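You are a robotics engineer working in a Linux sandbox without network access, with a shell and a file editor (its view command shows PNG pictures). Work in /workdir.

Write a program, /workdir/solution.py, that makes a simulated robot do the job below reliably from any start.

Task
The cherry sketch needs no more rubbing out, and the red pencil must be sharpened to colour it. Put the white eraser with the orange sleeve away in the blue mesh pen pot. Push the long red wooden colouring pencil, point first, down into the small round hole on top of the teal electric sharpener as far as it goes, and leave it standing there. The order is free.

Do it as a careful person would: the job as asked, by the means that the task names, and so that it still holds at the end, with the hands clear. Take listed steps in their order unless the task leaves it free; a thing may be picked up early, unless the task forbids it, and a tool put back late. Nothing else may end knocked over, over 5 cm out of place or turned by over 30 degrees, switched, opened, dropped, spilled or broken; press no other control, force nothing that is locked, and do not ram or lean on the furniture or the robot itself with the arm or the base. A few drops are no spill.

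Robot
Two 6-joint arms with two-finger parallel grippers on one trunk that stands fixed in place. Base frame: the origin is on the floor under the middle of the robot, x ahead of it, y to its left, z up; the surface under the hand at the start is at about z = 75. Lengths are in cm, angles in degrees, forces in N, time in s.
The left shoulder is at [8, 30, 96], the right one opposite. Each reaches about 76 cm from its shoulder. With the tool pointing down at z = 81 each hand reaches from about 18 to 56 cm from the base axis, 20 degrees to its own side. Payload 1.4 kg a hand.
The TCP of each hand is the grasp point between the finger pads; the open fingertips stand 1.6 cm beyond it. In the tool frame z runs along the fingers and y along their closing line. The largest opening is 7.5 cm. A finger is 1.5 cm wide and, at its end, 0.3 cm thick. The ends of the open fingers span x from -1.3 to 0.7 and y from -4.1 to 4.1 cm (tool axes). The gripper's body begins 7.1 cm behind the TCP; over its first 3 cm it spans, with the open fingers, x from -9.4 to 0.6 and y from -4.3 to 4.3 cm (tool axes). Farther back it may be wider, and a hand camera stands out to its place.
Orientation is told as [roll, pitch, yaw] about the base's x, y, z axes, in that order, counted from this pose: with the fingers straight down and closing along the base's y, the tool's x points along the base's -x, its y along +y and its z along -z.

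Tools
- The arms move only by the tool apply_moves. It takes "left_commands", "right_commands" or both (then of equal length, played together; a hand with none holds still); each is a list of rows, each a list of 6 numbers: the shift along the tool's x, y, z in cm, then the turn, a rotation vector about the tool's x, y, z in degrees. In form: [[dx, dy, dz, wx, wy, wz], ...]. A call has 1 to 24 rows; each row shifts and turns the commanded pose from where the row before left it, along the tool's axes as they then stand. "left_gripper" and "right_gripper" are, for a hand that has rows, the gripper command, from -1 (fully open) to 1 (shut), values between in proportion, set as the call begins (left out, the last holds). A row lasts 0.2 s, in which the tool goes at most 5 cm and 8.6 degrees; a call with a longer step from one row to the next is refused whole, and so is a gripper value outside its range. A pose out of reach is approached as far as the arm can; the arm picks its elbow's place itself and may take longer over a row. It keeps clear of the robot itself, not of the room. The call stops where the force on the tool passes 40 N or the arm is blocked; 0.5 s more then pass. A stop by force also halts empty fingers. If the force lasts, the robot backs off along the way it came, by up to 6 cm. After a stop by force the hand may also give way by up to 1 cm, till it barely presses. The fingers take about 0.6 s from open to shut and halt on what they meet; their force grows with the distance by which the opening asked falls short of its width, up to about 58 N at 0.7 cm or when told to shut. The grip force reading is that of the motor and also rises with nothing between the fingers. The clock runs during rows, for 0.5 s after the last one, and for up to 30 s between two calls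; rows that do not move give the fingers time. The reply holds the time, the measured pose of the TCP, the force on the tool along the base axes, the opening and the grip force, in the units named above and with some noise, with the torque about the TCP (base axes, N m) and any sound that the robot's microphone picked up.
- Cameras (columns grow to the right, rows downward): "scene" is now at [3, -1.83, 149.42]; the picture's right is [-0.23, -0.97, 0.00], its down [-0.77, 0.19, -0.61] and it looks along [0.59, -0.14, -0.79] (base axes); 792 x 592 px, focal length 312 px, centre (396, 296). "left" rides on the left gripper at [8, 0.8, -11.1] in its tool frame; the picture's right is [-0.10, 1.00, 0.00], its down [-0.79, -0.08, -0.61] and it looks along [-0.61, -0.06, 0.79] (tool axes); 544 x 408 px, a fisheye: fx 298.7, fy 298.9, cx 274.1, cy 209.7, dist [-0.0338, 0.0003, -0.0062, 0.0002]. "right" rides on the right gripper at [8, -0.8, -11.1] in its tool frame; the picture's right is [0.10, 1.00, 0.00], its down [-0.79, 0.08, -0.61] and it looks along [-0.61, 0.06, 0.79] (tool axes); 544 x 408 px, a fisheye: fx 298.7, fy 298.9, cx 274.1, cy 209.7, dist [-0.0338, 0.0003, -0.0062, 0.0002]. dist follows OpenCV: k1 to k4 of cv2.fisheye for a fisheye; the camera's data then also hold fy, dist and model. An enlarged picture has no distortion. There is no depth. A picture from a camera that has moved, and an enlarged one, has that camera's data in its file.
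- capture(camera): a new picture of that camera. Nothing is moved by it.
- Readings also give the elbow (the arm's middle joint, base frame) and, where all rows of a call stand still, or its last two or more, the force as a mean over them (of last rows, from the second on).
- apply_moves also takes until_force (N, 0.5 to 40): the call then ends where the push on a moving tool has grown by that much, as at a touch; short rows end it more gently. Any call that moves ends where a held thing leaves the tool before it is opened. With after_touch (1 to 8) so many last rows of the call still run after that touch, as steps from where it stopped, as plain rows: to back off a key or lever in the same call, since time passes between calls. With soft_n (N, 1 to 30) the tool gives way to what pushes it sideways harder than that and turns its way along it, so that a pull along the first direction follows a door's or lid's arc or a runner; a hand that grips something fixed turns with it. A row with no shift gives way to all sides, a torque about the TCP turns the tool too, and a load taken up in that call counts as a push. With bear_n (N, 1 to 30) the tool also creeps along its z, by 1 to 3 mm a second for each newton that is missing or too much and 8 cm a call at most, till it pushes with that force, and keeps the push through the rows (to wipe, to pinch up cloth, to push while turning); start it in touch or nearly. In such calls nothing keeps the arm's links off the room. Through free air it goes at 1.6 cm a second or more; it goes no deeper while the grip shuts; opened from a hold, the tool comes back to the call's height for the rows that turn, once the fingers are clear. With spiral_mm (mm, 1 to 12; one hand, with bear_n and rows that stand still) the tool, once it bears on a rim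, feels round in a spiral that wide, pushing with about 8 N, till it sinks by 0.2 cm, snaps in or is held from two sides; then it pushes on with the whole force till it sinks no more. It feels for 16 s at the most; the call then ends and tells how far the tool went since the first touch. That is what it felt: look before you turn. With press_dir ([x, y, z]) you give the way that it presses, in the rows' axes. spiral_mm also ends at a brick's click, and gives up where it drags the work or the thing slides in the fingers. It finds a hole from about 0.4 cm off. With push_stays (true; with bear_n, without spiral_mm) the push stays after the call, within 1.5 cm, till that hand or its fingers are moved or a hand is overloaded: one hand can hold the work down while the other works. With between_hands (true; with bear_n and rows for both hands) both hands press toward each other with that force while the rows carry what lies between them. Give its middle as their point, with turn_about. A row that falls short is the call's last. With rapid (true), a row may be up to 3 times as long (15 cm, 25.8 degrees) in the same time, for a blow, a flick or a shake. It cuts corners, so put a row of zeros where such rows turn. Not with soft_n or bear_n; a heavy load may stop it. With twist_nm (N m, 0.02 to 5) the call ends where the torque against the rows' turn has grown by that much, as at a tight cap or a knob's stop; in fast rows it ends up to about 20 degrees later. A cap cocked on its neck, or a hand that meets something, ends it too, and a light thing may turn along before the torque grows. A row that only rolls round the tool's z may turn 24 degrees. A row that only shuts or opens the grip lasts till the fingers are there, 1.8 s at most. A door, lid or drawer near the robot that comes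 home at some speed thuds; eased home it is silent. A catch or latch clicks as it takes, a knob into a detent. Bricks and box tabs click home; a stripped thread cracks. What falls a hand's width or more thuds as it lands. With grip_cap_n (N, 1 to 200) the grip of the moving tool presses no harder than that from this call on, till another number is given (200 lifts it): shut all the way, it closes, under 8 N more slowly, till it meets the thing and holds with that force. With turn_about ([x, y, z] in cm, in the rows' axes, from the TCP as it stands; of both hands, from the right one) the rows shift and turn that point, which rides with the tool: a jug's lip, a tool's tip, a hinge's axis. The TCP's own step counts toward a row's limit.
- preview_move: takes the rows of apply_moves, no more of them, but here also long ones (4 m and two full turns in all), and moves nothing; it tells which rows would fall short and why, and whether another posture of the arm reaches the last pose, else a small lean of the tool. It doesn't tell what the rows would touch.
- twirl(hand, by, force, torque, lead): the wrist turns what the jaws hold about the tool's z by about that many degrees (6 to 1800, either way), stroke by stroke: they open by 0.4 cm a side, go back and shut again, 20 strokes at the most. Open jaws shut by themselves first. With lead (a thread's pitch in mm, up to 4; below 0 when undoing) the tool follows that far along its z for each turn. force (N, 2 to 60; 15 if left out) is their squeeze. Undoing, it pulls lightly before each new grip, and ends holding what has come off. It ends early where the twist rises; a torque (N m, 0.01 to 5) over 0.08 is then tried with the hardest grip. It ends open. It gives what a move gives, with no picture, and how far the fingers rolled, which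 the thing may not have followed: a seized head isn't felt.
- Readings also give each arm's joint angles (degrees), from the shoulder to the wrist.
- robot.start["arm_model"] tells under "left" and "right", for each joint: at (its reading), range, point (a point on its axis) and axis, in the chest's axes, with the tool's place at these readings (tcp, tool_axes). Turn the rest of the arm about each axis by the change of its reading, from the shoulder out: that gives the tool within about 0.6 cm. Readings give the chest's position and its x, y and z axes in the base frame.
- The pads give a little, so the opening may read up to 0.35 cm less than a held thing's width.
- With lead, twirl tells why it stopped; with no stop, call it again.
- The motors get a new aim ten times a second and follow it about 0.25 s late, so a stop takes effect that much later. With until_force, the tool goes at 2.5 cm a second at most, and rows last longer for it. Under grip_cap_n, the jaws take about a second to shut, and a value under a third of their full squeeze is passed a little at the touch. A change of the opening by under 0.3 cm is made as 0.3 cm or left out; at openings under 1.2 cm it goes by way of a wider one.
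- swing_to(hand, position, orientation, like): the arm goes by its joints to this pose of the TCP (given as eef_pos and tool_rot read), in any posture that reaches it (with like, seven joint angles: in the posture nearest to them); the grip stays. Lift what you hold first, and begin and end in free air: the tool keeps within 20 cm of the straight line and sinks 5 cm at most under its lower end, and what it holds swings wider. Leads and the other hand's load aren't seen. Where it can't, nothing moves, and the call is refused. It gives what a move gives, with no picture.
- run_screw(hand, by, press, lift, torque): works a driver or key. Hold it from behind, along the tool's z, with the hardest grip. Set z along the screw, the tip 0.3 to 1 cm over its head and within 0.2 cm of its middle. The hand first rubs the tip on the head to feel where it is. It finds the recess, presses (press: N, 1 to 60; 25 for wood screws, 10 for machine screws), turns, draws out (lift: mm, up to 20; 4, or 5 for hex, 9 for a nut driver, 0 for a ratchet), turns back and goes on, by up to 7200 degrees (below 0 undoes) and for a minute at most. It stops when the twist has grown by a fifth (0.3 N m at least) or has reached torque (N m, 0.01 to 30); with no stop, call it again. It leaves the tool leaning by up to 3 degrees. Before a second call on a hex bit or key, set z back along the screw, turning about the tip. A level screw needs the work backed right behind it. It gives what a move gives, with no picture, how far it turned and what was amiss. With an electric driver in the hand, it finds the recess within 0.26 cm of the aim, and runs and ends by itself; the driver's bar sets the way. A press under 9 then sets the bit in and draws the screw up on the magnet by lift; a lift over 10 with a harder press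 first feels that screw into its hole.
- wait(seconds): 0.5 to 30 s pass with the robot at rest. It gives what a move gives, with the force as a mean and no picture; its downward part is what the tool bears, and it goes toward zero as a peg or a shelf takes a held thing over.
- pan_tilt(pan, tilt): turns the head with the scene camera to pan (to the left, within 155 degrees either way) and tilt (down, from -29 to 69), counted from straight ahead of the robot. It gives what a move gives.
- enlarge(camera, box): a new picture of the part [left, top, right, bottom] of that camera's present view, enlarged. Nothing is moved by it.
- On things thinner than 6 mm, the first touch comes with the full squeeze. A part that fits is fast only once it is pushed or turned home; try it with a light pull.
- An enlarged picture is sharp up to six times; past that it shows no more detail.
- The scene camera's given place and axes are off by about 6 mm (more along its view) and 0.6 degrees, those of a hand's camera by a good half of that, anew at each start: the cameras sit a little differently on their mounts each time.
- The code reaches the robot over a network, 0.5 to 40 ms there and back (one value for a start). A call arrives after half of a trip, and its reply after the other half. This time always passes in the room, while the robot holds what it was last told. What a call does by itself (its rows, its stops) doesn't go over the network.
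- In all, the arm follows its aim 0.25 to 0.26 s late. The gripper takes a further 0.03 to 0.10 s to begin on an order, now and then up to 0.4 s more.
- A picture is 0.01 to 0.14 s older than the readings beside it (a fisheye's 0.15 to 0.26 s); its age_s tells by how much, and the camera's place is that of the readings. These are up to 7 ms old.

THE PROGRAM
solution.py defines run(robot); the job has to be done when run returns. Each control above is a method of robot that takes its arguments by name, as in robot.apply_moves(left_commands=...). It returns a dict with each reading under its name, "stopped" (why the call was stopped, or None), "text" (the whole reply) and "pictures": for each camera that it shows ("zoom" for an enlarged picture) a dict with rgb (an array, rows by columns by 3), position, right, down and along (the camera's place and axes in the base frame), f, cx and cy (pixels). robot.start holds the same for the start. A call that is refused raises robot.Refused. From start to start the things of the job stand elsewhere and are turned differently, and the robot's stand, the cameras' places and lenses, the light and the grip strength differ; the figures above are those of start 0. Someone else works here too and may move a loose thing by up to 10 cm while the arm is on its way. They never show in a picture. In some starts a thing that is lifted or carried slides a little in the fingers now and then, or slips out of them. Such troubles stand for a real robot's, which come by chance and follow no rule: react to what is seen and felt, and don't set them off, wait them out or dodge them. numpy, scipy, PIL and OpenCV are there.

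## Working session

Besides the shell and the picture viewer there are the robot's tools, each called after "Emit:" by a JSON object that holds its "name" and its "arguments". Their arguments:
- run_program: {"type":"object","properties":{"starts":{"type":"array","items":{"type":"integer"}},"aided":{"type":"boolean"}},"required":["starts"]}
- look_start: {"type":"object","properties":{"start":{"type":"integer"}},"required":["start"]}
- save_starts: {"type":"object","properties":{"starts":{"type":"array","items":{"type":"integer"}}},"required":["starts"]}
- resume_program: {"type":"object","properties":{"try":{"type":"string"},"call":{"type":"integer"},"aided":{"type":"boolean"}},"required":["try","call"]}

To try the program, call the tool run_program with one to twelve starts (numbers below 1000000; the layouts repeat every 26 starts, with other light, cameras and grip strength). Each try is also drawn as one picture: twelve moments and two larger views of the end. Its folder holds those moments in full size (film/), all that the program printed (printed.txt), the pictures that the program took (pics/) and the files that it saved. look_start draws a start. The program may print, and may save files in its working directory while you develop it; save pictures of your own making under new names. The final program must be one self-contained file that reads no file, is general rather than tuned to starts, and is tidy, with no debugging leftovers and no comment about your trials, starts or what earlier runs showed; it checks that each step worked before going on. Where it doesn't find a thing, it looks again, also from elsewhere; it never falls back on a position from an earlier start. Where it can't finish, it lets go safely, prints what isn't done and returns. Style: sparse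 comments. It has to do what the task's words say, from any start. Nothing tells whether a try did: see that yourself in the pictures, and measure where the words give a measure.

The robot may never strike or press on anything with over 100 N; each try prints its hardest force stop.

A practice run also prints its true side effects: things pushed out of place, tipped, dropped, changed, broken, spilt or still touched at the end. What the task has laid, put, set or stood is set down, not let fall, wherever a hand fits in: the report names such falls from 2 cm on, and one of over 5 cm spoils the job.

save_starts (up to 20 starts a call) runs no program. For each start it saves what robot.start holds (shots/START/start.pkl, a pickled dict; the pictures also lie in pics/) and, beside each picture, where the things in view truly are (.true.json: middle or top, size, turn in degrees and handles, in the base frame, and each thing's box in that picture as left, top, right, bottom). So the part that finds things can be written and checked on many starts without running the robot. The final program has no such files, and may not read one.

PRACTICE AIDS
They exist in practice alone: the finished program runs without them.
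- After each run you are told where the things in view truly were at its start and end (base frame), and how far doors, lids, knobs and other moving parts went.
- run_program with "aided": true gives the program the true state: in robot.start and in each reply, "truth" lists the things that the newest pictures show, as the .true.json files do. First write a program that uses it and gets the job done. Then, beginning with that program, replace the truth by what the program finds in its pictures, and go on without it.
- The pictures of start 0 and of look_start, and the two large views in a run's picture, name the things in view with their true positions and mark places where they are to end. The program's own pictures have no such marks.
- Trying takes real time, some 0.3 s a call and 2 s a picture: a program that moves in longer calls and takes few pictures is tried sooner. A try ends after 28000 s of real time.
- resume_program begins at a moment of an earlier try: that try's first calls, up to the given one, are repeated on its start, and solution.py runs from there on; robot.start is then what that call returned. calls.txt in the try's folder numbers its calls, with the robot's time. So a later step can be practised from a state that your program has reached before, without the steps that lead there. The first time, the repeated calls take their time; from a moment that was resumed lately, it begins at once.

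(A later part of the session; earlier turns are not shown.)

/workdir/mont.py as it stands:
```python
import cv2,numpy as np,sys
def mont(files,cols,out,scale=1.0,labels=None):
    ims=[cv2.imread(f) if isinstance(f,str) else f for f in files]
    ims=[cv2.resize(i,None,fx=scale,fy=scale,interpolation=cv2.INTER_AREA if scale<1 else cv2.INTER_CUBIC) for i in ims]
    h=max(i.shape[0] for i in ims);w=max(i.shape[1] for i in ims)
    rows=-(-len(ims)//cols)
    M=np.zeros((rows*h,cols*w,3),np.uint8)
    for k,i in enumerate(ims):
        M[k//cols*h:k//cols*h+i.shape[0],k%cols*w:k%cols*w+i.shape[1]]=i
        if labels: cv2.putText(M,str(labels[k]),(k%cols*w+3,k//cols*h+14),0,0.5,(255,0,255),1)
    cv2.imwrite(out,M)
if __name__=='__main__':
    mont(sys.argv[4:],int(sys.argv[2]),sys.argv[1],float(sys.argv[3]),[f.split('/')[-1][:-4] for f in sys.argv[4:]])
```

```bash
cd /workdir && cat src/d_plan.py
```

```text
# ---------------------------------------------------------------- planning

Goal = namedtuple("Goal", "cost position axes")
Grasp = namedtuple("Grasp", "cost position axes arm opening held")

GIVER_OFFSET, TAKER_OFFSET = 4.3, -2.0
TAKER_ALONG = np.array([np.cos(np.radians(35)), 0, np.sin(np.radians(35))])
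TAKER_HOLD = Bar(-0.5 * Z - TAKER_OFFSET * TAKER_ALONG, TAKER_ALONG, PENCIL_SIZE, Z)
TAKER_OPENING = 4.5
BACK_OFF = np.array([0.2, 0.0, -1.0])
WITHDRAWAL = 8.0


def risk(arm, p, r, opening, held=None, wanted=3.0, without=None):
    """For each pose, a cost that grows near the joints' limits and near things; infinite where it cannot be."""
    q, spare = joints(arm.name, p, r)
    cost = np.full(len(q), np.inf)
    good = spare > 2
    if good.any():
        centres, radii = arm_balls(arm.name, q[good], opening, held)
        over_desk = (centres[..., 2] - radii - DESK)[:, FINGER_BALLS:].min(-1)
        gap = np.minimum(arm.room.gaps(centres, radii, without).min(-1), over_desk)
        strain = np.maximum(0, 14 - spare[good]) / 3 + np.maximum(0, 62 - q[good, 2]) / 8
        cost[good] = np.where(gap > 0.5, strain + 0.7 * np.maximum(0, wanted - gap) ** 2, np.inf)
    return cost


def cheapest(cost):
    order = np.argsort(cost)
    return order[np.isfinite(cost[order])]


def best_goal(cost, p, r):
    k = np.argmin(cost)
    return Goal(cost[k], p[k], r[k]) if np.isfinite(cost[k]) else None


def cost_of(goal, otherwise):
    return min(goal.cost, otherwise) if goal else otherwise


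def desk_grasps(arm, bar, opening, offsets, sides=(0, 180), skews=(0,), tilts=(0,), near=None):
    """Ways to take a lying bar, the best first. Offsets run along the bar from its middle."""
    offset, side, skew, tilt, lean = grid(offsets, sides, skews, tilts, np.arange(-35.0, 56, 5))
    camera_side = turn(UP, side) @ bar.along
    square = leaning(camera_side, lean)
    r = turn(turn(UP, side + skew) @ bar.along, tilt) @ turn(UP, skew) @ square
    rise = 0.65 * np.abs(np.sin(np.radians(lean))) + opening / 2 * np.abs(np.sin(np.radians(tilt)))
    pads = camera_side * (0.018 * lean - 0.27)[:, None]
    p = (bar.centre + np.outer(offset, bar.along) - pads) * FLAT + np.outer(DESK + rise, UP) - r @ FINGERTIP
    cost = ((lean - 12) / 22) ** 2 + (skew / 9) ** 2 + (tilt / 7) ** 2 + (offset - offsets[0]) ** 2
    cost = cost + risk(arm, p, r, opening) + 0.3 * risk(arm, p + 6 * UP, r, opening)
    good = np.isfinite(cost)
    centres, radii = tool_balls(arm.name, p[good], r[good], opening)
    cost[good] += 4 * np.maximum(0, 0.7 - arm.room.clutter_gaps(centres, radii, bar).min(-1, initial=9))
    cost[good] += np.minimum(30 * np.maximum(0, 0.9 - arm.room.cord_gaps(bar, p[good], r[good], opening)) ** 2, 30)
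    for failed in arm.failed_grasps:
        cost += 2 * (turn_size(failed, r) < 14)
    if near:
        cost += turn_size(near.axes, r) / 4
    return [Grasp(cost[k], p[k], r[k], arm, opening, in_hand(bar, p[k], square[k])) for k in cheapest(cost)[:12]]


def plan_eraser_grasp(arms, eraser, near=None):
    """A grasp from which the eraser can go into the pot, or else one that can bring it nearer."""
    across, lengthwise = [], []
    for arm in arms:
        for spare, cost in ((3.4, 0), (2.2, 1.5)):
            found = desk_grasps(arm, eraser, eraser.size[1] + spare, (0, -1, 1), (0, 180),
                                (-18, -9, 0, 9, 18), (-14, 0, 14), near)
            across += [g._replace(cost=g.cost + cost) for g in found[:3]]
        found = desk_grasps(arm, eraser, FULL_OPENING, (0,), (90, 270), (-8, 0, 8), near=near)
        lengthwise += [g._replace(cost=g.cost + 10) for g in found[:1]]
    across = [g._replace(cost=g.cost + cost_of(plan_release(g.arm, g.held), 8)) for g in across]
    return min(across + lengthwise, key=lambda g: g.cost, default=None)


def plan_pencil_grasp(arms, pencil, near=None):
    """A grasp that serves for inserting, or else for handing over, or else for bringing the pencil nearer.

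    Where the cord leaves no room for one, the fingers only straddle an end of the pencil, and nothing is held.
    """
    options = []
    for arm in arms:
        for opening, cost in ((3.6, 0), (2.4, 1.5)):
            for grasp in desk_grasps(arm, pencil, opening, (-1.5, -3, 0), near=near):
                options.append(grasp._replace(cost=grasp.cost + cost + cost_of(plan_insertion(arm, grasp.held), 15)))
            for grasp in desk_grasps(arm, pencil, opening, (GIVER_OFFSET, 5.2, 3.4), near=near)[:1]:
                later = 2 + cost_of(plan_insertion(arm.partner, TAKER_HOLD), 13)
                options.append(grasp._replace(cost=grasp.cost + cost + later))
            for grasp in desk_grasps(arm, pencil, opening, (0, -2, 2, -4, -6), skews=(-10, 0, 10), near=near)[:1]:
                options.append(grasp._replace(cost=grasp.cost + cost + 15))
        if len(arm.room.cord_near(pencil, 2.0)):
            for end in (7.8, -7.6):
                for grasp in desk_grasps(arm, pencil, 2.0, (end,), near=near)[:1]:
                    options.append(grasp._replace(cost=grasp.cost + 12, held=None))
    return min(options, key=lambda g: g.cost, default=None)


def plan_first_look(grasp):
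    """A place above all that stands on the desk from which the hand's camera sees the place of the grasp."""
    arm, target = grasp.arm, grasp.position * FLAT + UP * (DESK + 0.5)
    height, back, inward = grid(np.arange(6.0, 19), np.arange(0.0, 14), np.arange(0.0, 11, 2))
    p = grasp.position + np.outer(height, UP) + np.outer(back, unit(grasp.axes[:, 0] * FLAT))
    p += np.outer(inward, unit((shoulder(arm.name) - target) * FLAT))
    r = np.broadcast_to(grasp.axes, (len(p), 3, 3))
    camera = p + grasp.axes @ camera_place(arm.name)
    off_axis = angle(target - camera, grasp.axes @ CAMERA_AXIS)
    hidden = arm.room.gaps(np.linspace(target, camera, 16)[2:], 1.0).min(0) < 0
    cost = risk(arm, p, r, grasp.opening, wanted=4.5) + np.maximum(height / 3, 15 - height) + back / 8 + inward / 5
    return p[np.argmin(cost + np.maximum(0, off_axis - 20) / 3 + 10 * hidden)]


def plan_rest(arm):
    """A pose that lays the held thing on a free patch in the middle of the desk."""
    x, y, azimuth = grid(np.arange(-6.0, 9, 2), np.arange(-20.0, 21, 2.5), np.arange(0, 360, 15.0))
    centre = arm.room.middle + np.stack([x, y, np.full(len(x), arm.held.size[2] / 2)], -1)
    p, r = pose_for(arm.held, centre, heading(azimuth), -UP)
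    p = p + np.outer(np.maximum(0, DESK + 0.3 - (p + r @ FINGERTIP)[:, 2]), UP)
    cost = (x ** 2 + y ** 2) / 50 + risk(arm, p, r, arm.width + 2, wanted=5) + risk(arm, p + 6 * UP, r, arm.width)
    if arm.held.size == PENCIL_SIZE:
        cost += ((azimuth - 180) / 40) ** 2
    good = np.isfinite(cost)
    centres, radii = tool_balls(arm.name, p[good], r[good], arm.width + 2, arm.held)
    standing = arm.room.gaps(centres, radii).min(-1, initial=9)
    lying = arm.room.clutter_gaps(centres, radii).min(-1, initial=9)
    cost[good] += 2 * np.maximum(0, 4 - standing) ** 2 + 2 * np.maximum(0, 1.5 - lying)
    return best_goal(cost, p, r)


def plan_release(arm, held):
    """The pose that has the eraser deepest in the pot while the opened fingers keep off its wall; or None."""
    opening = held.size[0 if abs(held.along[1]) > 0.7 else 1] + 0.8
    lean, shift, depth = grid(np.arange(-10.0, 51, 5), np.arange(-2.5, 2.6, 0.2), np.arange(1.0, 5.1, 0.33))
    r = leaning(X, lean)
    p = np.outer(shift, X) - np.outer(depth, UP) - r @ FINGERTIP
    centres, radii = tool_balls(arm.name, p, r, opening, held)
    beside = np.abs(norm(centres * FLAT) - POT_RADIUS + POT_RIM / 2) - POT_RIM / 2
    wall = (outside(beside, centres[..., 2]) - radii).min(-1)
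    worth = np.where(wall > 0.5, depth + 4 * np.minimum(wall, 0.9), -np.inf)
    best = [k for k in (np.argmax(np.where(lean == value, worth, -np.inf)) for value in set(lean)) if worth[k] > 0]
    if not best:
        return None
    k, azimuth = grid(best, np.arange(0, 360, 10.0))
    p, r = arm.room.pot + carried(turn(UP, azimuth), p[k]), turn(UP, azimuth) @ r[k]
    cost = risk(arm, p, r, opening, without="pot") + 0.3 * risk(arm, p + 8 * UP, r, opening, without="pot")
    cost += angle(heading(azimuth), shoulder(arm.name) * FLAT - arm.room.pot * FLAT) / 150 + (7.5 - worth[k])
    return best_goal(cost, p, r)


def withdrawn(p, r):
    return p - WITHDRAWAL * unit(r[..., 2] * FLAT) + UP


def insertion_goals(arm, held):
    """Poses that have the held pencil upright with its point at the mouth, in the scene camera's sight; best first."""
    mouth = arm.room.sharpener.mouth
    p, r = pose_for(held, mouth + UP * PENCIL_LENGTH / 2, -UP, heading(np.arange(0, 360, 10.0)))
    deep = p - BORE_DEPTH * UP
    cost = risk(arm, p + 4 * UP, r, 1.0) + risk(arm, deep - UP, r, 5.0) + risk(arm, withdrawn(deep, r), r, 5.0)
    good = np.isfinite(cost)
    if good.any():
        q, spare = joints(arm.name, p[good] + UP, r[good])
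        seen = sight_gap(arm.room.eye, [mouth, mouth + 4 * UP, mouth + 7 * UP], *arm_balls(arm.name, q, 1.0))
        cost[good] += np.where(seen > 0.3, 2 * np.maximum(0, 2 - seen), np.inf) + np.maximum(0, 30 - spare) / 15
    return [Goal(cost[k], p[k], r[k]) for k in cheapest(cost)]


def plan_insertion(arm, held):
    return next(iter(insertion_goals(arm, held)), None)


def plan_handover(giver):
    """The giver's pose for passing the pencil on, and the taker's way of coming at it; or None."""
    taker = giver.partner
    x, y, z, azimuth, dip, roll = grid((-4.0, 0.0, 4.0), (-3.0, 4.0, 11.0), (10.0, 13.0, 16.0, 20.0),
                                       np.arange(0, 360, 15.0), (0, 15, 30, 45), np.arange(-120, 121, 15.0))
    centre = giver.room.middle + np.stack([x, y, z], -1)
    along = heading(azimuth) * np.cos(np.radians(dip))[:, None] - np.outer(np.sin(np.radians(dip)), UP)
    down = carried(turn(along, roll), axes(-UP, along)[..., 0])
    p, r = pose_for(giver.held, centre, along, down)
    from_edge = centre[:, 0] - np.abs(along[:, 0]) * PENCIL_LENGTH / 2 - giver.room.front
    base = np.where(joints(giver.name, p, r)[1] > 6, z / 5 + np.maximum(0, 10 - from_edge) / 3, np.inf)
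    k, twist = grid(cheapest(base), (-100, -80, 80, 100))
    side = carried(turn(along[k], twist), down[k])
    p2, r2 = pose_for(TAKER_HOLD, centre[k], along[k], side)
    kept = joints(taker.name, p2, r2)[1] > 6
    k, side, p2, r2 = k[kept], side[kept], p2[kept], r2[kept]
    cost = base[k] + risk(giver, p[k], r[k], 3.0, giver.held, 5) + risk(taker, p2, r2, TAKER_OPENING, wanted=5)
    cost += risk(taker, p2 + 7 * r2 @ BACK_OFF, r2, TAKER_OPENING, wanted=5)
    cost += risk(giver, p[k] - 5 * r[k][..., 2], r[k], 3.0)
    best, best_cost = None, np.inf
    for i in cheapest(cost)[:300]:
        gap = ball_gap(arm_balls(giver.name, joints(giver.name, p[k[i]], r[k[i]])[0], 3.0),
                       arm_balls(taker.name, joints(taker.name, p2[i], r2[i])[0], TAKER_OPENING))
        total = cost[i] + 2 * max(0, 3.5 - gap)
        if gap > 1.8 and total < best_cost:
            best, best_cost = (p[k[i]], r[k[i]], side[i]), total
    return best


def plan_watch(arm, goal):
    """A pose from which the hand's camera sees the other hand insert, from another side than the scene camera."""
    mouth, eye, inserter = arm.room.sharpener.mouth, arm.room.eye, arm.partner.name
    deep = goal.position - BORE_DEPTH * UP
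    others = [arm_balls(inserter, joints(inserter, p, goal.axes)[0], 5.0)
              for p in (goal.position + UP, deep, withdrawn(deep, goal.axes))]
    azimuth, rise, distance, swing, nod = grid(np.arange(0, 360, 8.0), (20, 24, 28, 34, 42), (27, 32, 38, 45, 52),
                                               (-22, -8, 0, 8, 22), (0, 12))
    camera = mouth + distance[:, None] * (heading(azimuth) * np.cos(np.radians(rise))[:, None]
                                          + np.outer(np.sin(np.radians(rise)), UP))
    r = leaning(heading(azimuth + swing), 75.0 - rise + nod)
    p = camera - r @ camera_place(arm.name)
    alike = np.abs(heading(azimuth) @ unit((eye - mouth) * FLAT))
    cost = np.where(alike < 0.8, 8 * alike ** 2, np.inf) + ((rise - 34) / 8) ** 2 + (swing / 15) ** 2 + distance / 10
    cost += nod / 12 + risk(arm, p, r, FULL_OPENING, wanted=5)
    low = [mouth, mouth + 4 * UP, mouth + 7 * UP]
    whole = low + [mouth + STANDING_LENGTH * UP]
    for k in cheapest(cost)[:400]:
        centres, radii = own = arm_balls(arm.name, joints(arm.name, p[k], r[k])[0], FULL_OPENING)
        if (min(ball_gap(own, other) for other in others) > 4.5 and segment_distance(centres, *whole[::3]).min() > 8
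                and sight_gap(eye, whole, *own) > 1.5 and sight_gap(camera[k], low, *others[0]) > 1.2
                and sight_gap(camera[k], whole, centres[:FINGER_BALLS], radii[:FINGER_BALLS]) > 1.0):
            return Goal(cost[k], p[k], r[k])
    return None


def plan_watched_insertion(arm):
    """The poses of the inserting hand and of the watching hand; or None."""
    pairs = [(goal, plan_watch(arm.partner, goal)) for goal in insertion_goals(arm, arm.held)[:6]]
    return min((pair for pair in pairs if pair[1]), key=lambda pair: pair[0].cost + pair[1].cost / 2, default=None)
```

```bash
cd /workdir && sed -n 1,270p src/e_job.py
```

```text
# ---------------------------------------------------------------- the job

WORK_MIDDLE, WORK_HALF = np.array([56.0, -6.0, DESK]), (25, 42)
ATTEMPTS = 6
IN_POT = "in the pot"


class Job:
    def __init__(self, robot):
        self.robot = robot
        self.readings = dict(robot.start)
        self.room = Room()
        self.arms = [Arm(robot, self.readings, self.room, name) for name in SIDE]
        self.arms[0].partner, self.arms[1].partner = self.arms[::-1]
        self.mounts, self.mount_errors = {}, {}
        for arm in self.arms:
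            picture, (p, r) = robot.start["pictures"][arm.name], arm.pose
            self.mounts[arm] = reposed(picture, r.T @ (picture["position"] - p), r.T)
            self.mount_errors[arm] = camera_error(self.mounts[arm], arm.width)
        self.scene = None
        self.overview = None
        self.landmarks = []
        self.last_seen = {}

    # ------------------------------------------------------------ looking

    def corrected(self, arm, picture):
        return reposed(picture, picture["position"] + arm.pose[1] @ self.mount_errors[arm] - arm.sag * UP)

    def capture(self, arm):
        return self.corrected(arm, self.robot.capture(camera=arm.name)["pictures"][arm.name])

    def close_up(self, arm, centre, size):
        """An enlarged picture of a box, by the arm's camera or, without an arm, by the scene camera."""
        view = self.scene
        if arm:
            mount, (p, r) = self.mounts[arm], arm.pose
            view = self.corrected(arm, reposed(mount, p + r @ mount["position"], r))
        uv = project(view, box_corners(centre, X, size))
        limit = np.array(view["rgb"].shape[1::-1])
        low, high = np.clip([uv.min(0), uv.max(0)], 0, limit)
        if (high - low).min() < 8:
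            raise Trouble("the place is out of the camera's view")
        box = [int(v) for v in (*low, *high)]
        picture = self.robot.enlarge(camera=arm.name if arm else "scene", box=box)["pictures"]["zoom"]
        return self.corrected(arm, picture) if arm else picture

    def take_overview(self):
        return self.close_up(None, WORK_MIDDLE + 4 * UP, (2 * WORK_HALF[0], 2 * WORK_HALF[1], 8))

    def views(self):
        """Pictures of the desk with the region each covers: one overall, then closer, then from the hands."""
        yield self.overview, WORK_MIDDLE, WORK_HALF
        for y in (-2, 22, -26, 44, -48):
            centre = np.array([54.0, y, DESK])
            yield self.close_up(None, centre + 4 * UP, (50, 40, 10)), centre, (27, 22)
        for arm in self.arms:
            side = SIDE[arm.name]
            for x, y, azimuth, lean in ((44, 12, 150, 15), (52, 0, 110, 35), (52, 34, 190, 20), (54, 22, 250, 15)):
                p, r = np.array([x, y * side, DESK + 18]), leaning(heading(azimuth * side), lean)
                if risk(arm, p[None], r[None], arm.opening)[0] < 3:
                    arm.travel(p, r)
                    yield self.capture(arm), p * FLAT + DESK * UP, (24, 24)
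            arm.park()

    def search(self, name, finder):
        for picture, centre, half in self.views():
            found = finder(picture, centre, half)
            log('search', name, centre, found)  #DBG
            if found is not None:
                for arm in self.arms:
                    arm.park()
                return found
        raise Trouble("the %s was not found" % name)

    def closer(self, picture, centre, size):
        """A sharper picture of a box, by the camera that took this picture."""
        for arm in self.arms:
            if norm(picture["position"] - arm.pose[0]) < 20:
                return self.close_up(arm, centre, size)
        return self.close_up(None, centre, size)

    def sharpener_in(self, picture, centre, half):
        mouth = find_mouth(picture, centre, half)
        return None if mouth is None else fit_sharpener(picture, mouth)

    def eraser_in(self, picture, centre, half):
        """The eraser, in the pot or on the desk; or None."""
        pot = self.room.pot
        if (np.abs(pot - centre)[:2] < np.array(half) - 6).all():
            closer = self.closer(picture, pot - 5 * UP, (11, 11, 11))
            seen = find_pot(closer, pot, (7, 7), 0.8)
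            log('orange in pot', seen, seen is not None and orange_in_pot(closer, seen))  #DBG
            if seen is not None and orange_in_pot(closer, seen) > 1.0:
                return IN_POT
        for spot in eraser_spots(Plan(picture, centre + 0.6 * UP, half, 0.1))[:4]:
            eraser, quality = fit_eraser(self.closer(picture, spot, (10, 10, 2)), spot, [ERASER_SIZE, ERASER_ON_EDGE], 0.3)
            log('  eraser?', spot, eraser, quality)  #DBG
            if quality > 0.68:
                return eraser
        return None

    def pencil_in(self, picture, centre, half):
        """The red pencil, lying on the desk with its point in sight; or None."""
        for shaft in find_shafts(Plan(picture, centre + 0.4 * UP, half, 0.1))[:3]:
            if shaft.seen > 5:
                middle, along = shaft.ends.mean(0), unit(shaft.ends[0] - shaft.ends[1])
                closer = self.closer(picture, middle, (*(12 + 14 * np.abs(along[:2])), 1))
                shaft = trace_shaft(closer, middle, along, np.cross(UP, along))
            log('  pencil?', shaft)  #DBG
            if shaft and shaft.seen > 8 and 0.5 < shaft.width < 0.98 and shaft.wood[0] > max(0.35, shaft.wood[1] + 0.25):
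                return pencil_of(shaft)
        return None

    def clear_view(self):
        """Puts down whatever is held and takes both arms aside."""
        for arm in sorted(self.arms, key=lambda a: a.held is not None):
            if arm.shut and arm.width > EMPTY_GRIP:
                self.lay_down(arm)
            arm.held, arm.sag = None, 0.0
            if arm.height < DESK + SHARPENER_HEIGHT + 4:
                arm.shift(6 * UP)
            arm.park()

    def survey(self):
        """Finds the desk's edge and what stands and lies on it."""
        if self.scene is None:
            self.robot.pan_tilt(pan=-5, tilt=54)
            self.scene = self.robot.capture(camera="scene")["pictures"]["scene"]
            self.room.eye = self.scene["position"]
        self.overview = self.take_overview()
        self.landmarks = [(finder, finder(self.overview, WORK_MIDDLE, WORK_HALF)) for finder in (find_pot, find_mouth)]
        desk = Plan(self.overview, WORK_MIDDLE + 0.6 * UP, WORK_HALF, 0.15)
        low = opened(~(desk.yellow | desk.white | desk.blue | desk.teal), 0.75 / desk.cell)
        self.room.clutter = desk.points[::2, ::2][low[::2, ::2]]
        self.room.cord = cord_in(desk)
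        self.room.front = desk.points[0, np.argmax(desk.yellow.mean(0) > 0.4), 0]
        log('front', self.room.front)  #DBG
        self.room.sharpener = self.search("sharpener", self.sharpener_in)
        self.room.pot = self.search("pen pot", find_pot)

    def check_landmarks(self, arm, trusting):
        """Makes sure that pot and sharpener stand where the survey found them, as far as the arm lets them show."""
        picture = self.take_overview()
        for finder, before in self.landmarks:
            if before is not None:
                now = finder(picture, before, (16, 16))
                hidden = trusting or sight_gap(self.room.eye, ring(before, 3.0, 8), *arm.balls()) < 3
                if not hidden if now is None else norm(now - before) > 1.5:
                    log('landmark', before, now)  #DBG
                    raise Trouble("the pen pot or the sharpener has been moved")

    def sight_eraser(self, arm, eraser):
        for spot in eraser_spots(Plan(self.capture(arm), eraser.centre, (9, 9), 0.08))[:3]:
            seen, quality = fit_eraser(self.close_up(arm, spot, (7.5, 7.5, 2)), spot, [ERASER_SIZE, ERASER_ON_EDGE], 1.2)
            log('  sight eraser', seen, quality)  #DBG
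            if quality > 0.6:
                return seen._replace(centre=seen.centre * FLAT + UP * (DESK + seen.size[2] / 2))
        raise Trouble("the eraser is no longer where it was")

    def sight_held_eraser(self, arm):
        """How the eraser sits in the fingers, fitted as if hand and eraser were back on the desk."""
        held, (p, r) = arm.held, arm.pose
        picture = self.close_up(arm, p + r @ held.centre, (8, 8, 4))
        centre = UP * (DESK + held.size[2] / 2)
        p0, r0 = pose_for(held, centre, X, -UP)
        picture = reposed(picture, p0 + r0 @ r.T @ (picture["position"] - p), r0 @ r.T)
        for spot in eraser_spots(Plan(picture, centre, (5, 2.5), 0.08))[:1]:
            seen, quality = fit_eraser(picture, spot, [held.size], 0.35)
            log('  held eraser', in_hand(seen, p0, r0).centre, held.centre, seen.along, quality)  #DBG
            if quality > 0.6 and seen.along[0] > 0.9:
                return held._replace(centre=in_hand(seen, p0, r0).centre * [1, 0, 1])
        return held

    def sight_pencil(self, arm, pencil):
        plan = Plan(self.capture(arm), pencil.centre, (12, 7), 0.06, pencil.along, np.cross(UP, pencil.along))
        for shaft in find_shafts(plan, np.arange(-25.0, 26)):
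            log('  sight pencil', shaft)  #DBG
            if shaft.seen < 4 or not 0.45 < shaft.width < 1.0:
                continue
            order = np.argsort(-shaft.ends @ pencil.along)
            shaft = shaft._replace(ends=shaft.ends[order], wood=shaft.wood[order])
            seen = pencil_of(shaft)
            slid = (seen.centre - pencil.centre) @ seen.along
            if norm(shaft.ends[0] - shaft.ends[1]) > PAINTED_LENGTH - 1 or shaft.wood[0] > 0.35 and slid > -3:
                return seen
            return seen._replace(centre=seen.centre - slid * seen.along)
        raise Trouble("the pencil is no longer where it was")

    def sight_offered(self, taker, pencil):
        """The pencil in the other hand as the taker sees it: in the plane of the pads, as near as its length tells."""
        p, r = taker.partner.pose
        picture = self.capture(taker)
        pads = pencil.centre + pencil.along * ((p - pencil.centre) @ pencil.along)
        across = unit(np.cross(r[:, 1], pencil.along))
        for shaft in find_shafts(Plan(picture, pads - 6.5 * pencil.along, (6, 9), 0.06, pencil.along, across),
                                 np.arange(-45.0, 46)):
            order = np.argsort(shaft.ends @ pencil.along)
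            blunt, front = shaft.ends[order]
            along, scale = unit(front - blunt), PAINTED_LENGTH / norm(front - blunt)
            log('  sight offered', shaft, norm(np.cross(pads - blunt, along)), (pads - blunt) @ along, scale)  #DBG
            if shaft.seen > 4 and 0.5 < shaft.width < 1.05 and norm(np.cross(pads - blunt, along)) < 5.0:
                if shaft.wood[order[1]] > 0.35 and scale > 1.15:
                    blunt = front - PAINTED_LENGTH * along
                elif shaft.wood[order[1]] > 0.35 and scale > 0.85:
                    blunt = picture["position"] + scale * (blunt - picture["position"])
                return pencil._replace(centre=blunt + along * PENCIL_LENGTH / 2, along=along)
        raise Trouble("the pencil does not show in the other hand")

    def sight_upright(self, watcher):
        """Both ends of the red shaft over the mouth, from the scene camera's and the watcher's views together."""
        mouth, pictures, shafts = self.room.sharpener.mouth, [], []
        for arm, tilt_doubt in ((None, 0.5), (watcher, 4.0)):
            pictures.append(centred_on_funnel(self.close_up(arm, mouth + 5 * UP, (8, 8, 24)), mouth, tilt_doubt))
            if pictures[-1] is None:
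                raise Trouble("the sharpener's mouth is not in sight")
            shafts.append(upright_shaft(pictures[-1], mouth))
            log('  upright', pictures[-1]['position'], shafts[-1])  #DBG
            if shafts[-1] is None:
                raise Trouble("the pencil does not show over the sharpener")
        eye, camera = (picture["position"] for picture in pictures)
        normal = np.cross(*(shafts[0].ends - eye))
        rays = shafts[1].ends - camera
        return camera + rays * (((eye - camera) @ normal) / (rays @ normal))[:, None], shafts[1].wood

    # ------------------------------------------------------------ picking up and putting down

    def approach(self, name, thing, plan, sight):
        """Brings the open fingers down to the desk around a lying thing, looking at it on the way.

        Returns the grasp and the thing as last seen.
        """
        same_place = norm(thing.centre - self.last_seen.get(name, 0)) < 1.0
        self.last_seen[name] = thing.centre
        grasp = plan(self.arms, thing)
        if grasp is None:
            raise Trouble("the %s is out of reach" % name)
        arm, hover, felt = grasp.arm, plan_first_look(grasp), False
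        for look in range(9):
            log('grasp', arm.name, grasp.cost, grasp.position, angle(grasp.axes[:, 2], -UP), grasp.opening, hover - grasp.position)  #DBG
            if arm.opening != grasp.opening:
                arm.grip(grasp.opening)
            arm.travel(hover, grasp.axes)
            arm.settle(hover, within=0.6)
            if look < 2:
                self.check_landmarks(arm, same_place)
            seen = sight(arm, thing)
            error = (seen.centre - thing.centre) * FLAT
            if not same_place and (norm(error) > 3.0 or abs(seen.along @ thing.along) < 0.9):
                raise Trouble("the %s may have been moved" % name)
            self.room.shift(error)
            thing, grasp, last = seen, plan([arm], seen, grasp), grasp
            if grasp is None:
                raise Trouble("the %s is out of reach" % name)
            steady = norm(grasp.position - last.position) < 1.2 and turn_size(grasp.axes, last.axes) < 12
            if look > 1 and steady and grasp.opening == last.opening:
                arm.slide(arm.aim[0] + (grasp.position - arm.pose[0]) * FLAT - 0.5 * UP, grasp.axes)
                arm.settle(grasp.position * FLAT + UP * arm.height, within=0.25, tries=2)
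                off = arm.lower(grasp.position[2] + arm.sag, 1.8)
                if abs(off) < 0.6 or felt and off < 1.0:
                    return grasp, thing
                if felt or off > 2.0:
                    arm.failed_grasps.append(grasp.axes)
                    raise Trouble("the fingers came down on something")
                arm.sag, felt = arm.sag + off, True
            hover = grasp.position + UP * (arm.sag + (3.0 if look else 6.0))
        raise Trouble("the hand did not come to rest over the %s" % name)
```

```bash
cd /workdir && sed -n 271,520p src/e_job.py; cat t14.py; cat dev.py
```

```text
    def pick_up(self, name, thing, plan, sight):
        """Takes a lying thing from the desk and returns the arm that holds it."""
        grasp, thing = self.approach(name, thing, plan, sight)
        arm = grasp.arm
        if grasp.held is None:
            across = np.cross(UP, thing.along)
            cord_side = np.sign(((self.room.cord_near(thing, 3.0) - thing.centre) @ across).sum())
            arm.shift(0.4 * UP - 5.5 * cord_side * across, 0.6)
            raise Trouble("the %s had first to be pushed clear of the cord" % name)
        width = grasp.held.size[0 if abs(grasp.held.along[1]) > 0.7 else 1]
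        if abs(grasp.axes[2, 1]) > 0.1 and width + 1.2 < grasp.opening:
            arm.grip(width + 0.8)
            arm.lower(arm.height - 0.4, 1.0)
        arm.grip(0)
        if not max(EMPTY_GRIP, width - 0.7) < arm.width < width + 0.3:
            arm.grip(grasp.opening)
            arm.failed_grasps.append(grasp.axes)
            raise Trouble("the fingers missed the %s" % name)
        arm.held, arm.sag = grasp.held, 0.0
        crossing = self.room.cord_near(thing, 0.25)
        if len(crossing) > 4:
            way = thing.along * np.sign((grasp.position - crossing.mean(0)) @ thing.along)
            arm.shift(1.5 * UP + way * (((crossing - thing.centre) @ way).max() + thing.size[0] / 2 + 1.5), 0.8)
        arm.shift(5.5 * UP, 1.0)
        return arm

    def lay_down(self, arm):
        goal = arm.held and plan_rest(arm)
        if goal:
            arm.travel(goal.position + 4 * UP, goal.axes)
        arm.lower(goal.position[2] if goal else DESK + 1.5, 1.8)
        arm.grip(min(arm.width + 2, FULL_OPENING))
        arm.shift(7 * UP, 1.0)

    # ------------------------------------------------------------ the eraser

    def hover_over_pot(self, arm):
        """Centres the held eraser over the pot by the hand's camera. Returns the pose in which to let go."""
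        for look in range(5):
            goal = plan_release(arm, arm.held)
            if goal is None:
                raise Trouble("the eraser cannot go into the pot as it is held")
            if look and norm((goal.position - arm.pose[0]) * FLAT) < 1.0 and turn_size(goal.axes, arm.aim[1]) < 12:
                return goal
            centres, radii = tool_balls(arm.name, goal.position, goal.axes, arm.width, arm.held)
            above = goal.position + UP * (self.room.pot[2] + 2.0 - (centres[:, 2] - radii).min())
            arm.travel(above, goal.axes)
            arm.settle(above, within=0.4)
            arm.held = self.sight_held_eraser(arm)
            pot = find_pot(self.capture(arm), self.room.pot, (12, 12), 0.8)
            log('pot', self.room.pot, pot, goal.cost, goal.position, angle(goal.axes[:, 2], -UP))  #DBG
            if pot is None:
                raise Trouble("the pen pot is no longer where it was")
            self.room.pot = pot
        raise Trouble("the hand did not come to rest over the pen pot")

    def stow_eraser(self):
        """One go at the eraser. True once it is seen lying in the pot."""
        eraser = self.search("eraser", self.eraser_in)
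        if eraser is IN_POT:
            return True
        arm = self.pick_up("eraser", eraser, plan_eraser_grasp, self.sight_eraser)
        goal = self.hover_over_pot(arm)
        arm.slide(arm.aim[0] + (goal.position - arm.pose[0]) * FLAT - UP, goal.axes)
        lag = arm.lag
        while arm.height > goal.position[2] + 0.3:
            drift = (goal.position - arm.pose[0]) * FLAT
            arm.shift(0.7 * drift - UP * min(1.0, arm.height - goal.position[2]), 0.7)
            if arm.lag > lag + 2.2:
                arm.shift(8 * UP, 1.0)
                raise Trouble("the hand met the pen pot")
        arm.grip(arm.width + 1.0)
        arm.shift(UP * (self.room.pot[2] + 7 - arm.height), 1.0)
        return False

    # ------------------------------------------------------------ the pencil

    def take_offered(self, taker, pencil, side):
        """Closes in on the offered pencil by sight and grips it. Returns how it is then held."""
        for look in range(5):
            seen = self.sight_offered(taker, pencil)
            offset = (taker.partner.pose[0] - seen.centre) @ seen.along
            if look and not 0.0 < offset < 9.0:
                raise Trouble("the pencil has slid too far in the fingers")
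            hold = TAKER_HOLD._replace(centre=TAKER_HOLD.centre + np.clip(GIVER_OFFSET - 1 - offset, 0, 3.3) * TAKER_ALONG)
            p, r = pose_for(hold, seen.centre, seen.along, side)
            if joints(taker.name, p, r)[1] < 0 or turn_size(r, taker.aim[1]) > 30:
                raise Trouble("the pencil has turned too far in the fingers")
            centred = look > 0 and abs((p - taker.pose[0]) @ r[:, 1]) < 1.0
            pencil, p = seen, p if centred else p + 3.5 * r @ BACK_OFF
            taker.slide(taker.aim[0] + p - taker.pose[0], r, 1.0)
            taker.settle(p, within=0.25, tries=3)
            if centred:
                taker.grip(0)
                if EMPTY_GRIP < taker.width < 1.05:
                    return hold
                break
        raise Trouble("the other hand missed the pencil")

    def hand_over(self, giver):
        """Passes the pencil to the other hand, which takes it near the blunt end and pointing along it."""
        taker = giver.partner
        found = plan_handover(giver)
        if found is None:
            raise Trouble("there is no room to hand the pencil over")
        p, r, side = found
        taker.grip(TAKER_OPENING)
        giver.travel(p, r)
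        pencil = placed(giver.held, *giver.pose)
        p, r = pose_for(TAKER_HOLD, pencil.centre, pencil.along, side)
        taker.travel(p + 7 * r @ BACK_OFF, r)
        try:
            taker.held = self.take_offered(taker, pencil, side)
        except Trouble:
            taker.grip(TAKER_OPENING)
            taker.shift(-6 * taker.aim[1][:, 2], 1.0)
            raise
        giver.grip(3.0)
        giver.shift(-5.5 * giver.aim[1][:, 2], 1.0)
        giver.park()
        return taker

    def align(self, arm, watcher):
        """Brings the pencil upright with its point just over the mouth. Returns how far over."""
        mouth = self.room.sharpener.mouth
        for look in range(8):
            (low, high), wood = self.sight_upright(watcher)
            if wood[0] < 0.2:
                raise Trouble("the pencil's point does not show")
            along = unit(low - high)
            point = low + PENCIL_CONE * along
            miss, tilt, gap = norm((point - mouth) * FLAT), angle(along, -UP), point[2] - mouth[2]
            log('align', point - mouth, along, tilt)  #DBG
            if miss < 0.25 + 0.03 * look and tilt < 3 + 0.4 * look and 0.2 < gap < 1.8:
                return gap
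            p, r = arm.pose
            spin = turn_between(along, -UP) if tilt > 2.5 else np.eye(3)
            p = mouth + UP * (1.0 if tilt < 10 and miss < 2.5 else 2.5) + spin @ (p - point)
            if joints(arm.name, p, spin @ r)[1] < 0:
                raise Trouble("the pencil has turned too far in the fingers")
            if gap < 0.3:
                arm.shift(UP * (2.0 - gap))
            arm.slide(arm.aim[0] + p - arm.pose[0], spin @ arm.aim[1], 1.0)
            arm.settle(p, within=0.12)
        raise Trouble("the pencil could not be brought over the mouth")

    def push_in(self, arm, watcher):
        """Sinks the held pencil to the bottom of the bore."""
        for _ in range(3):
            gap = self.align(arm, watcher)
            bottom = arm.height - gap - BORE_DEPTH
            if 0.6 < arm.lower(bottom, 1.2, 2.0) < BORE_DEPTH - 0.8:
                arm.feel_in()
            if -1.5 < arm.height - bottom < 0.8:
                return
            arm.shift(UP * (bottom + BORE_DEPTH + 3 - arm.aim[0][2]), 1.0)
        raise Trouble("the pencil did not go into the hole")

    def insert(self, arm):
        watcher, mouth = arm.partner, self.room.sharpener.mouth
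        poses = plan_watched_insertion(arm)
        if poses is None:
            raise Trouble("the pencil cannot go into the sharpener as it is held")
        goal, watch = poses
        arm.travel(goal.position + 4 * UP, goal.axes)
        watcher.grip(FULL_OPENING)
        watcher.travel(watch.position, watch.axes)
        self.push_in(arm, watcher)
        self.room.pencil_stands = True
        for pushes_left in (2, 1, 0):
            p, r = arm.pose
            arm.grip(5.0)
            arm.slide(withdrawn(p, r), step=1.0)
            arm.park()
            (_, top), _ = self.sight_upright(watcher)
            proud = norm(top - mouth) - STANDING_LENGTH
            log('stands', top - mouth, proud)  #DBG
            if proud < 0.6:
                return
            if pushes_left:
                arm.travel(withdrawn(p, r), r)
                arm.slide(p, step=1.0)
                arm.grip(0)
                arm.feel_in()
        raise Trouble("the pencil does not go all the way in")

    def pencil_stands(self):
        """Whether the scene camera shows the pencil standing in the mouth, about as high as it should."""
        mouth = self.room.sharpener.mouth
        shaft = upright_shaft(self.close_up(None, mouth + 6 * UP, (7, 7, 18)), mouth)
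        log('scene stands', shaft and shaft.ends - mouth)  #DBG
        return bool(shaft) and norm(shaft.ends[0] - mouth) < 1.8 and abs(norm(shaft.ends[1] - mouth) - STANDING_LENGTH) < 2.5

    def stand_pencil(self):
        """One go at the pencil. True once it is seen standing in the sharpener."""
        self.room.pencil_stands = self.pencil_stands()
        if self.room.pencil_stands:
            return True
        arm = self.pick_up("pencil", self.search("pencil", self.pencil_in), plan_pencil_grasp, self.sight_pencil)
        direct = plan_insertion(arm, arm.held)
        passed = plan_insertion(arm.partner, TAKER_HOLD) if -arm.held.centre @ arm.held.along > 2.5 else None
        if cost_of(passed, np.inf) + 2 < cost_of(direct, np.inf):
            self.insert(self.hand_over(arm))
        elif direct:
            self.insert(arm)
        return False

    # ------------------------------------------------------------ the whole

    def attempt(self, step):
        """Repeats a step, each time from a fresh look at the desk, until it reports that its aim is met."""
        for _ in range(ATTEMPTS):
            try:
                self.clear_view()
                self.survey()
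                if step():
                    return True
            except (Trouble, self.robot.Refused) as trouble:
                print("Starting over:", trouble)
                log("TROUBLE", trouble)  #DBG
        return False

    def leave(self):
        for _ in range(3):
            with suppress(Trouble, self.robot.Refused):
                return self.clear_view()
        print("Not done: the arms could not be taken aside.")


def run(robot):
    job = Job(robot)
    steps = {"the eraser is not in the pen pot": job.stow_eraser,
             "the red pencil does not stand in the sharpener": job.stand_pencil}
    for _ in range(2):
        faults = [fault for fault, step in steps.items() if not job.attempt(step)]
    job.leave()
    print("Not done: %s." % " and ".join(faults) if faults else "Done.")
from dev import *
ims=[]
for f,c,half in (('018_start65/pics/008_zoom',[68,-4.3,75.6],(5,5)),('018_start65/pics/059_right',[67,-4.3,75.6],(7,7)),('018_start65/pics/026_zoom',[68,-4.3,75.6],(5,5)),('018_start75/pics/077_left',[51,3.6,75.4],(9,9)),('018_start75/pics/075_left',[51,3.6,75.4],(9,9))):
    pic=load('runs/'+f);plan=Plan(pic,np.array(c),half,half[0]/150,-Y,-X)
    rgb=sample(pic,pic['rgb'],plan.points)[:300,:300];hsv=cv2.cvtColor(rgb.astype(np.float32)/255,cv2.COLOR_RGB2HSV)
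    m=np.zeros_like(rgb);P=lambda a:a[:300,:300];m[P(plan.yellow)]=(0,90,90);m[P(plan.pale)]=(200,200,200);m[P(plan.wood)]=(120,160,200);m[P(plan.orange)]=(0,128,255);m[P(plan.red)]=(0,0,255)
    ims.append(np.vstack([rgb[...,::-1],cv2.applyColorMap((hsv[...,1]*255).astype(np.uint8),cv2.COLORMAP_JET),m]))
    nonyellow=~((hsv[...,0]>40)&(hsv[...,0]<66)&(hsv[...,1]>.3));col=nonyellow[100:200,110:190].sum(0).argmax()+110
    print(f,[tuple(rgb[r,col].tolist()) for r in range(60,250,19)])
cv2.imwrite('/tmp/m.png',np.hstack(ims))
import json,glob,time,os
def log(*a): pass
def trace(*a): pass
for _f in ('a_geom','b_see','c_rig','d_plan'): exec(compile(open(f'/workdir/src/{_f}.py').read(),f'/workdir/src/{_f}.py','exec'))
from mont import mont
np.set_printoptions(precision=2,suppress=True,linewidth=200)
def load(f):
    f=glob.glob(f+'*.png')[0] if not f.endswith('.png') else f
    pic={a:(np.array(b) if isinstance(b,list) else b) for a,b in json.load(open(f[:-4]+'.json')).items()}
    pic['rgb']=cv2.imread(f)[...,::-1].copy();return pic
def draw(pic,lines=(),dots=(),im=None):
    im=pic['rgb'][...,::-1].copy() if im is None else im
    for l in lines: cv2.polylines(im,[np.round(project(pic,np.array(l))*16).astype(np.int32)],False,(0,255,0),1,cv2.LINE_AA,4)
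    for d in dots: cv2.circle(im,tuple(np.round(project(pic,np.array(d))).astype(int).tolist()),2,(255,0,255),-1)
    return im
def boxlines(e):
    c=box_corners(e.centre,e.along,e.size);return [c[[0,1,3,2,0,4,5,7,6,4]],c[[1,5]],c[[3,7]],c[[2,6]]]
def shot_truth(s):
    T={}
    for c in ('left','right','scene'):
        for t in json.load(open(f'shots/{s}/pics/000_{c}.true.json'))['things']: T[t['name']]=t
    return T
```

```bash
cd /workdir && python3 t14.py; ls runs | tr '\n' ' '; ls runs/018_start65 ; ls runs/018_start65/pics | head -12; cat mont.py
```

```text
018_start65/pics/008_zoom [(210, 181, 58), (207, 170, 69), (201, 158, 75), (208, 156, 88), (221, 161, 101), (214, 157, 110), (233, 230, 224), (217, 217, 215), (202, 201, 199), (109, 103, 87)]
018_start65/pics/059_right [(186, 183, 182), (100, 95, 85), (75, 66, 52), (80, 69, 43), (166, 145, 72), (192, 169, 80), (208, 185, 97), (213, 190, 104), (214, 192, 104), (213, 189, 101)]
018_start65/pics/026_zoom [(185, 158, 21), (178, 151, 19), (136, 108, 26), (98, 51, 12), (99, 51, 11), (97, 48, 9), (101, 50, 9), (139, 135, 123), (157, 156, 150), (158, 157, 153)]
018_start75/pics/077_left [(52, 45, 31), (67, 58, 41), (68, 59, 45), (46, 41, 36), (24, 22, 22), (25, 20, 12), (29, 25, 24), (19, 15, 13), (57, 45, 19), (102, 84, 25)]
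018_start75/pics/075_left [(141, 105, 72), (137, 103, 66), (141, 105, 64), (139, 101, 62), (93, 61, 46), (53, 42, 41), (33, 21, 18), (95, 62, 20), (101, 63, 17), (140, 101, 32)]
003_start6 004_start6 005_start0 005_start2 005_start26 005_start28 006_start6 007_start40 008_start41 008_start42 008_start43 008_start44 008_start45 008_start46 009_start41 010_start41 010_start42 010_start43 010_start44 010_start46 010_start47 011_start44 012_start44 013_start44 014_start44 015_start41 016_start43 016_start44 016_start46 016_start47 016_start48 016_start49 016_start50 016_start51 017_start44 018_start56 018_start58 018_start65 018_start68 018_start69 018_start75 calls.txt
film
film.png
log.txt
pics
printed.txt
solution.py
000_left.json
000_left.png
000_right.json
000_right.png
000_scene.json
000_scene.png
007_scene.json
007_scene.png
008_zoom.json
008_zoom.png
009_zoom.json
009_zoom.png
import cv2,numpy as np,sys
def mont(files,cols,out,scale=1.0,labels=None):
    ims=[cv2.imread(f) if isinstance(f,str) else f for f in files]
    ims=[cv2.resize(i,None,fx=scale,fy=scale,interpolation=cv2.INTER_AREA if scale<1 else cv2.INTER_CUBIC) for i in ims]
    h=max(i.shape[0] for i in ims);w=max(i.shape[1] for i in ims)
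    rows=-(-len(ims)//cols)
    M=np.zeros((rows*h,cols*w,3),np.uint8)
    for k,i in enumerate(ims):
        M[k//cols*h:k//cols*h+i.shape[0],k%cols*w:k%cols*w+i.shape[1]]=i
        if labels: cv2.putText(M,str(labels[k]),(k%cols*w+3,k//cols*h+14),0,0.5,(255,0,255),1)
    cv2.imwrite(out,M)
if __name__=='__main__':
    mont(sys.argv[4:],int(sys.argv[2]),sys.argv[1],float(sys.argv[3]),[f.split('/')[-1][:-4] for f in sys.argv[4:]])
```

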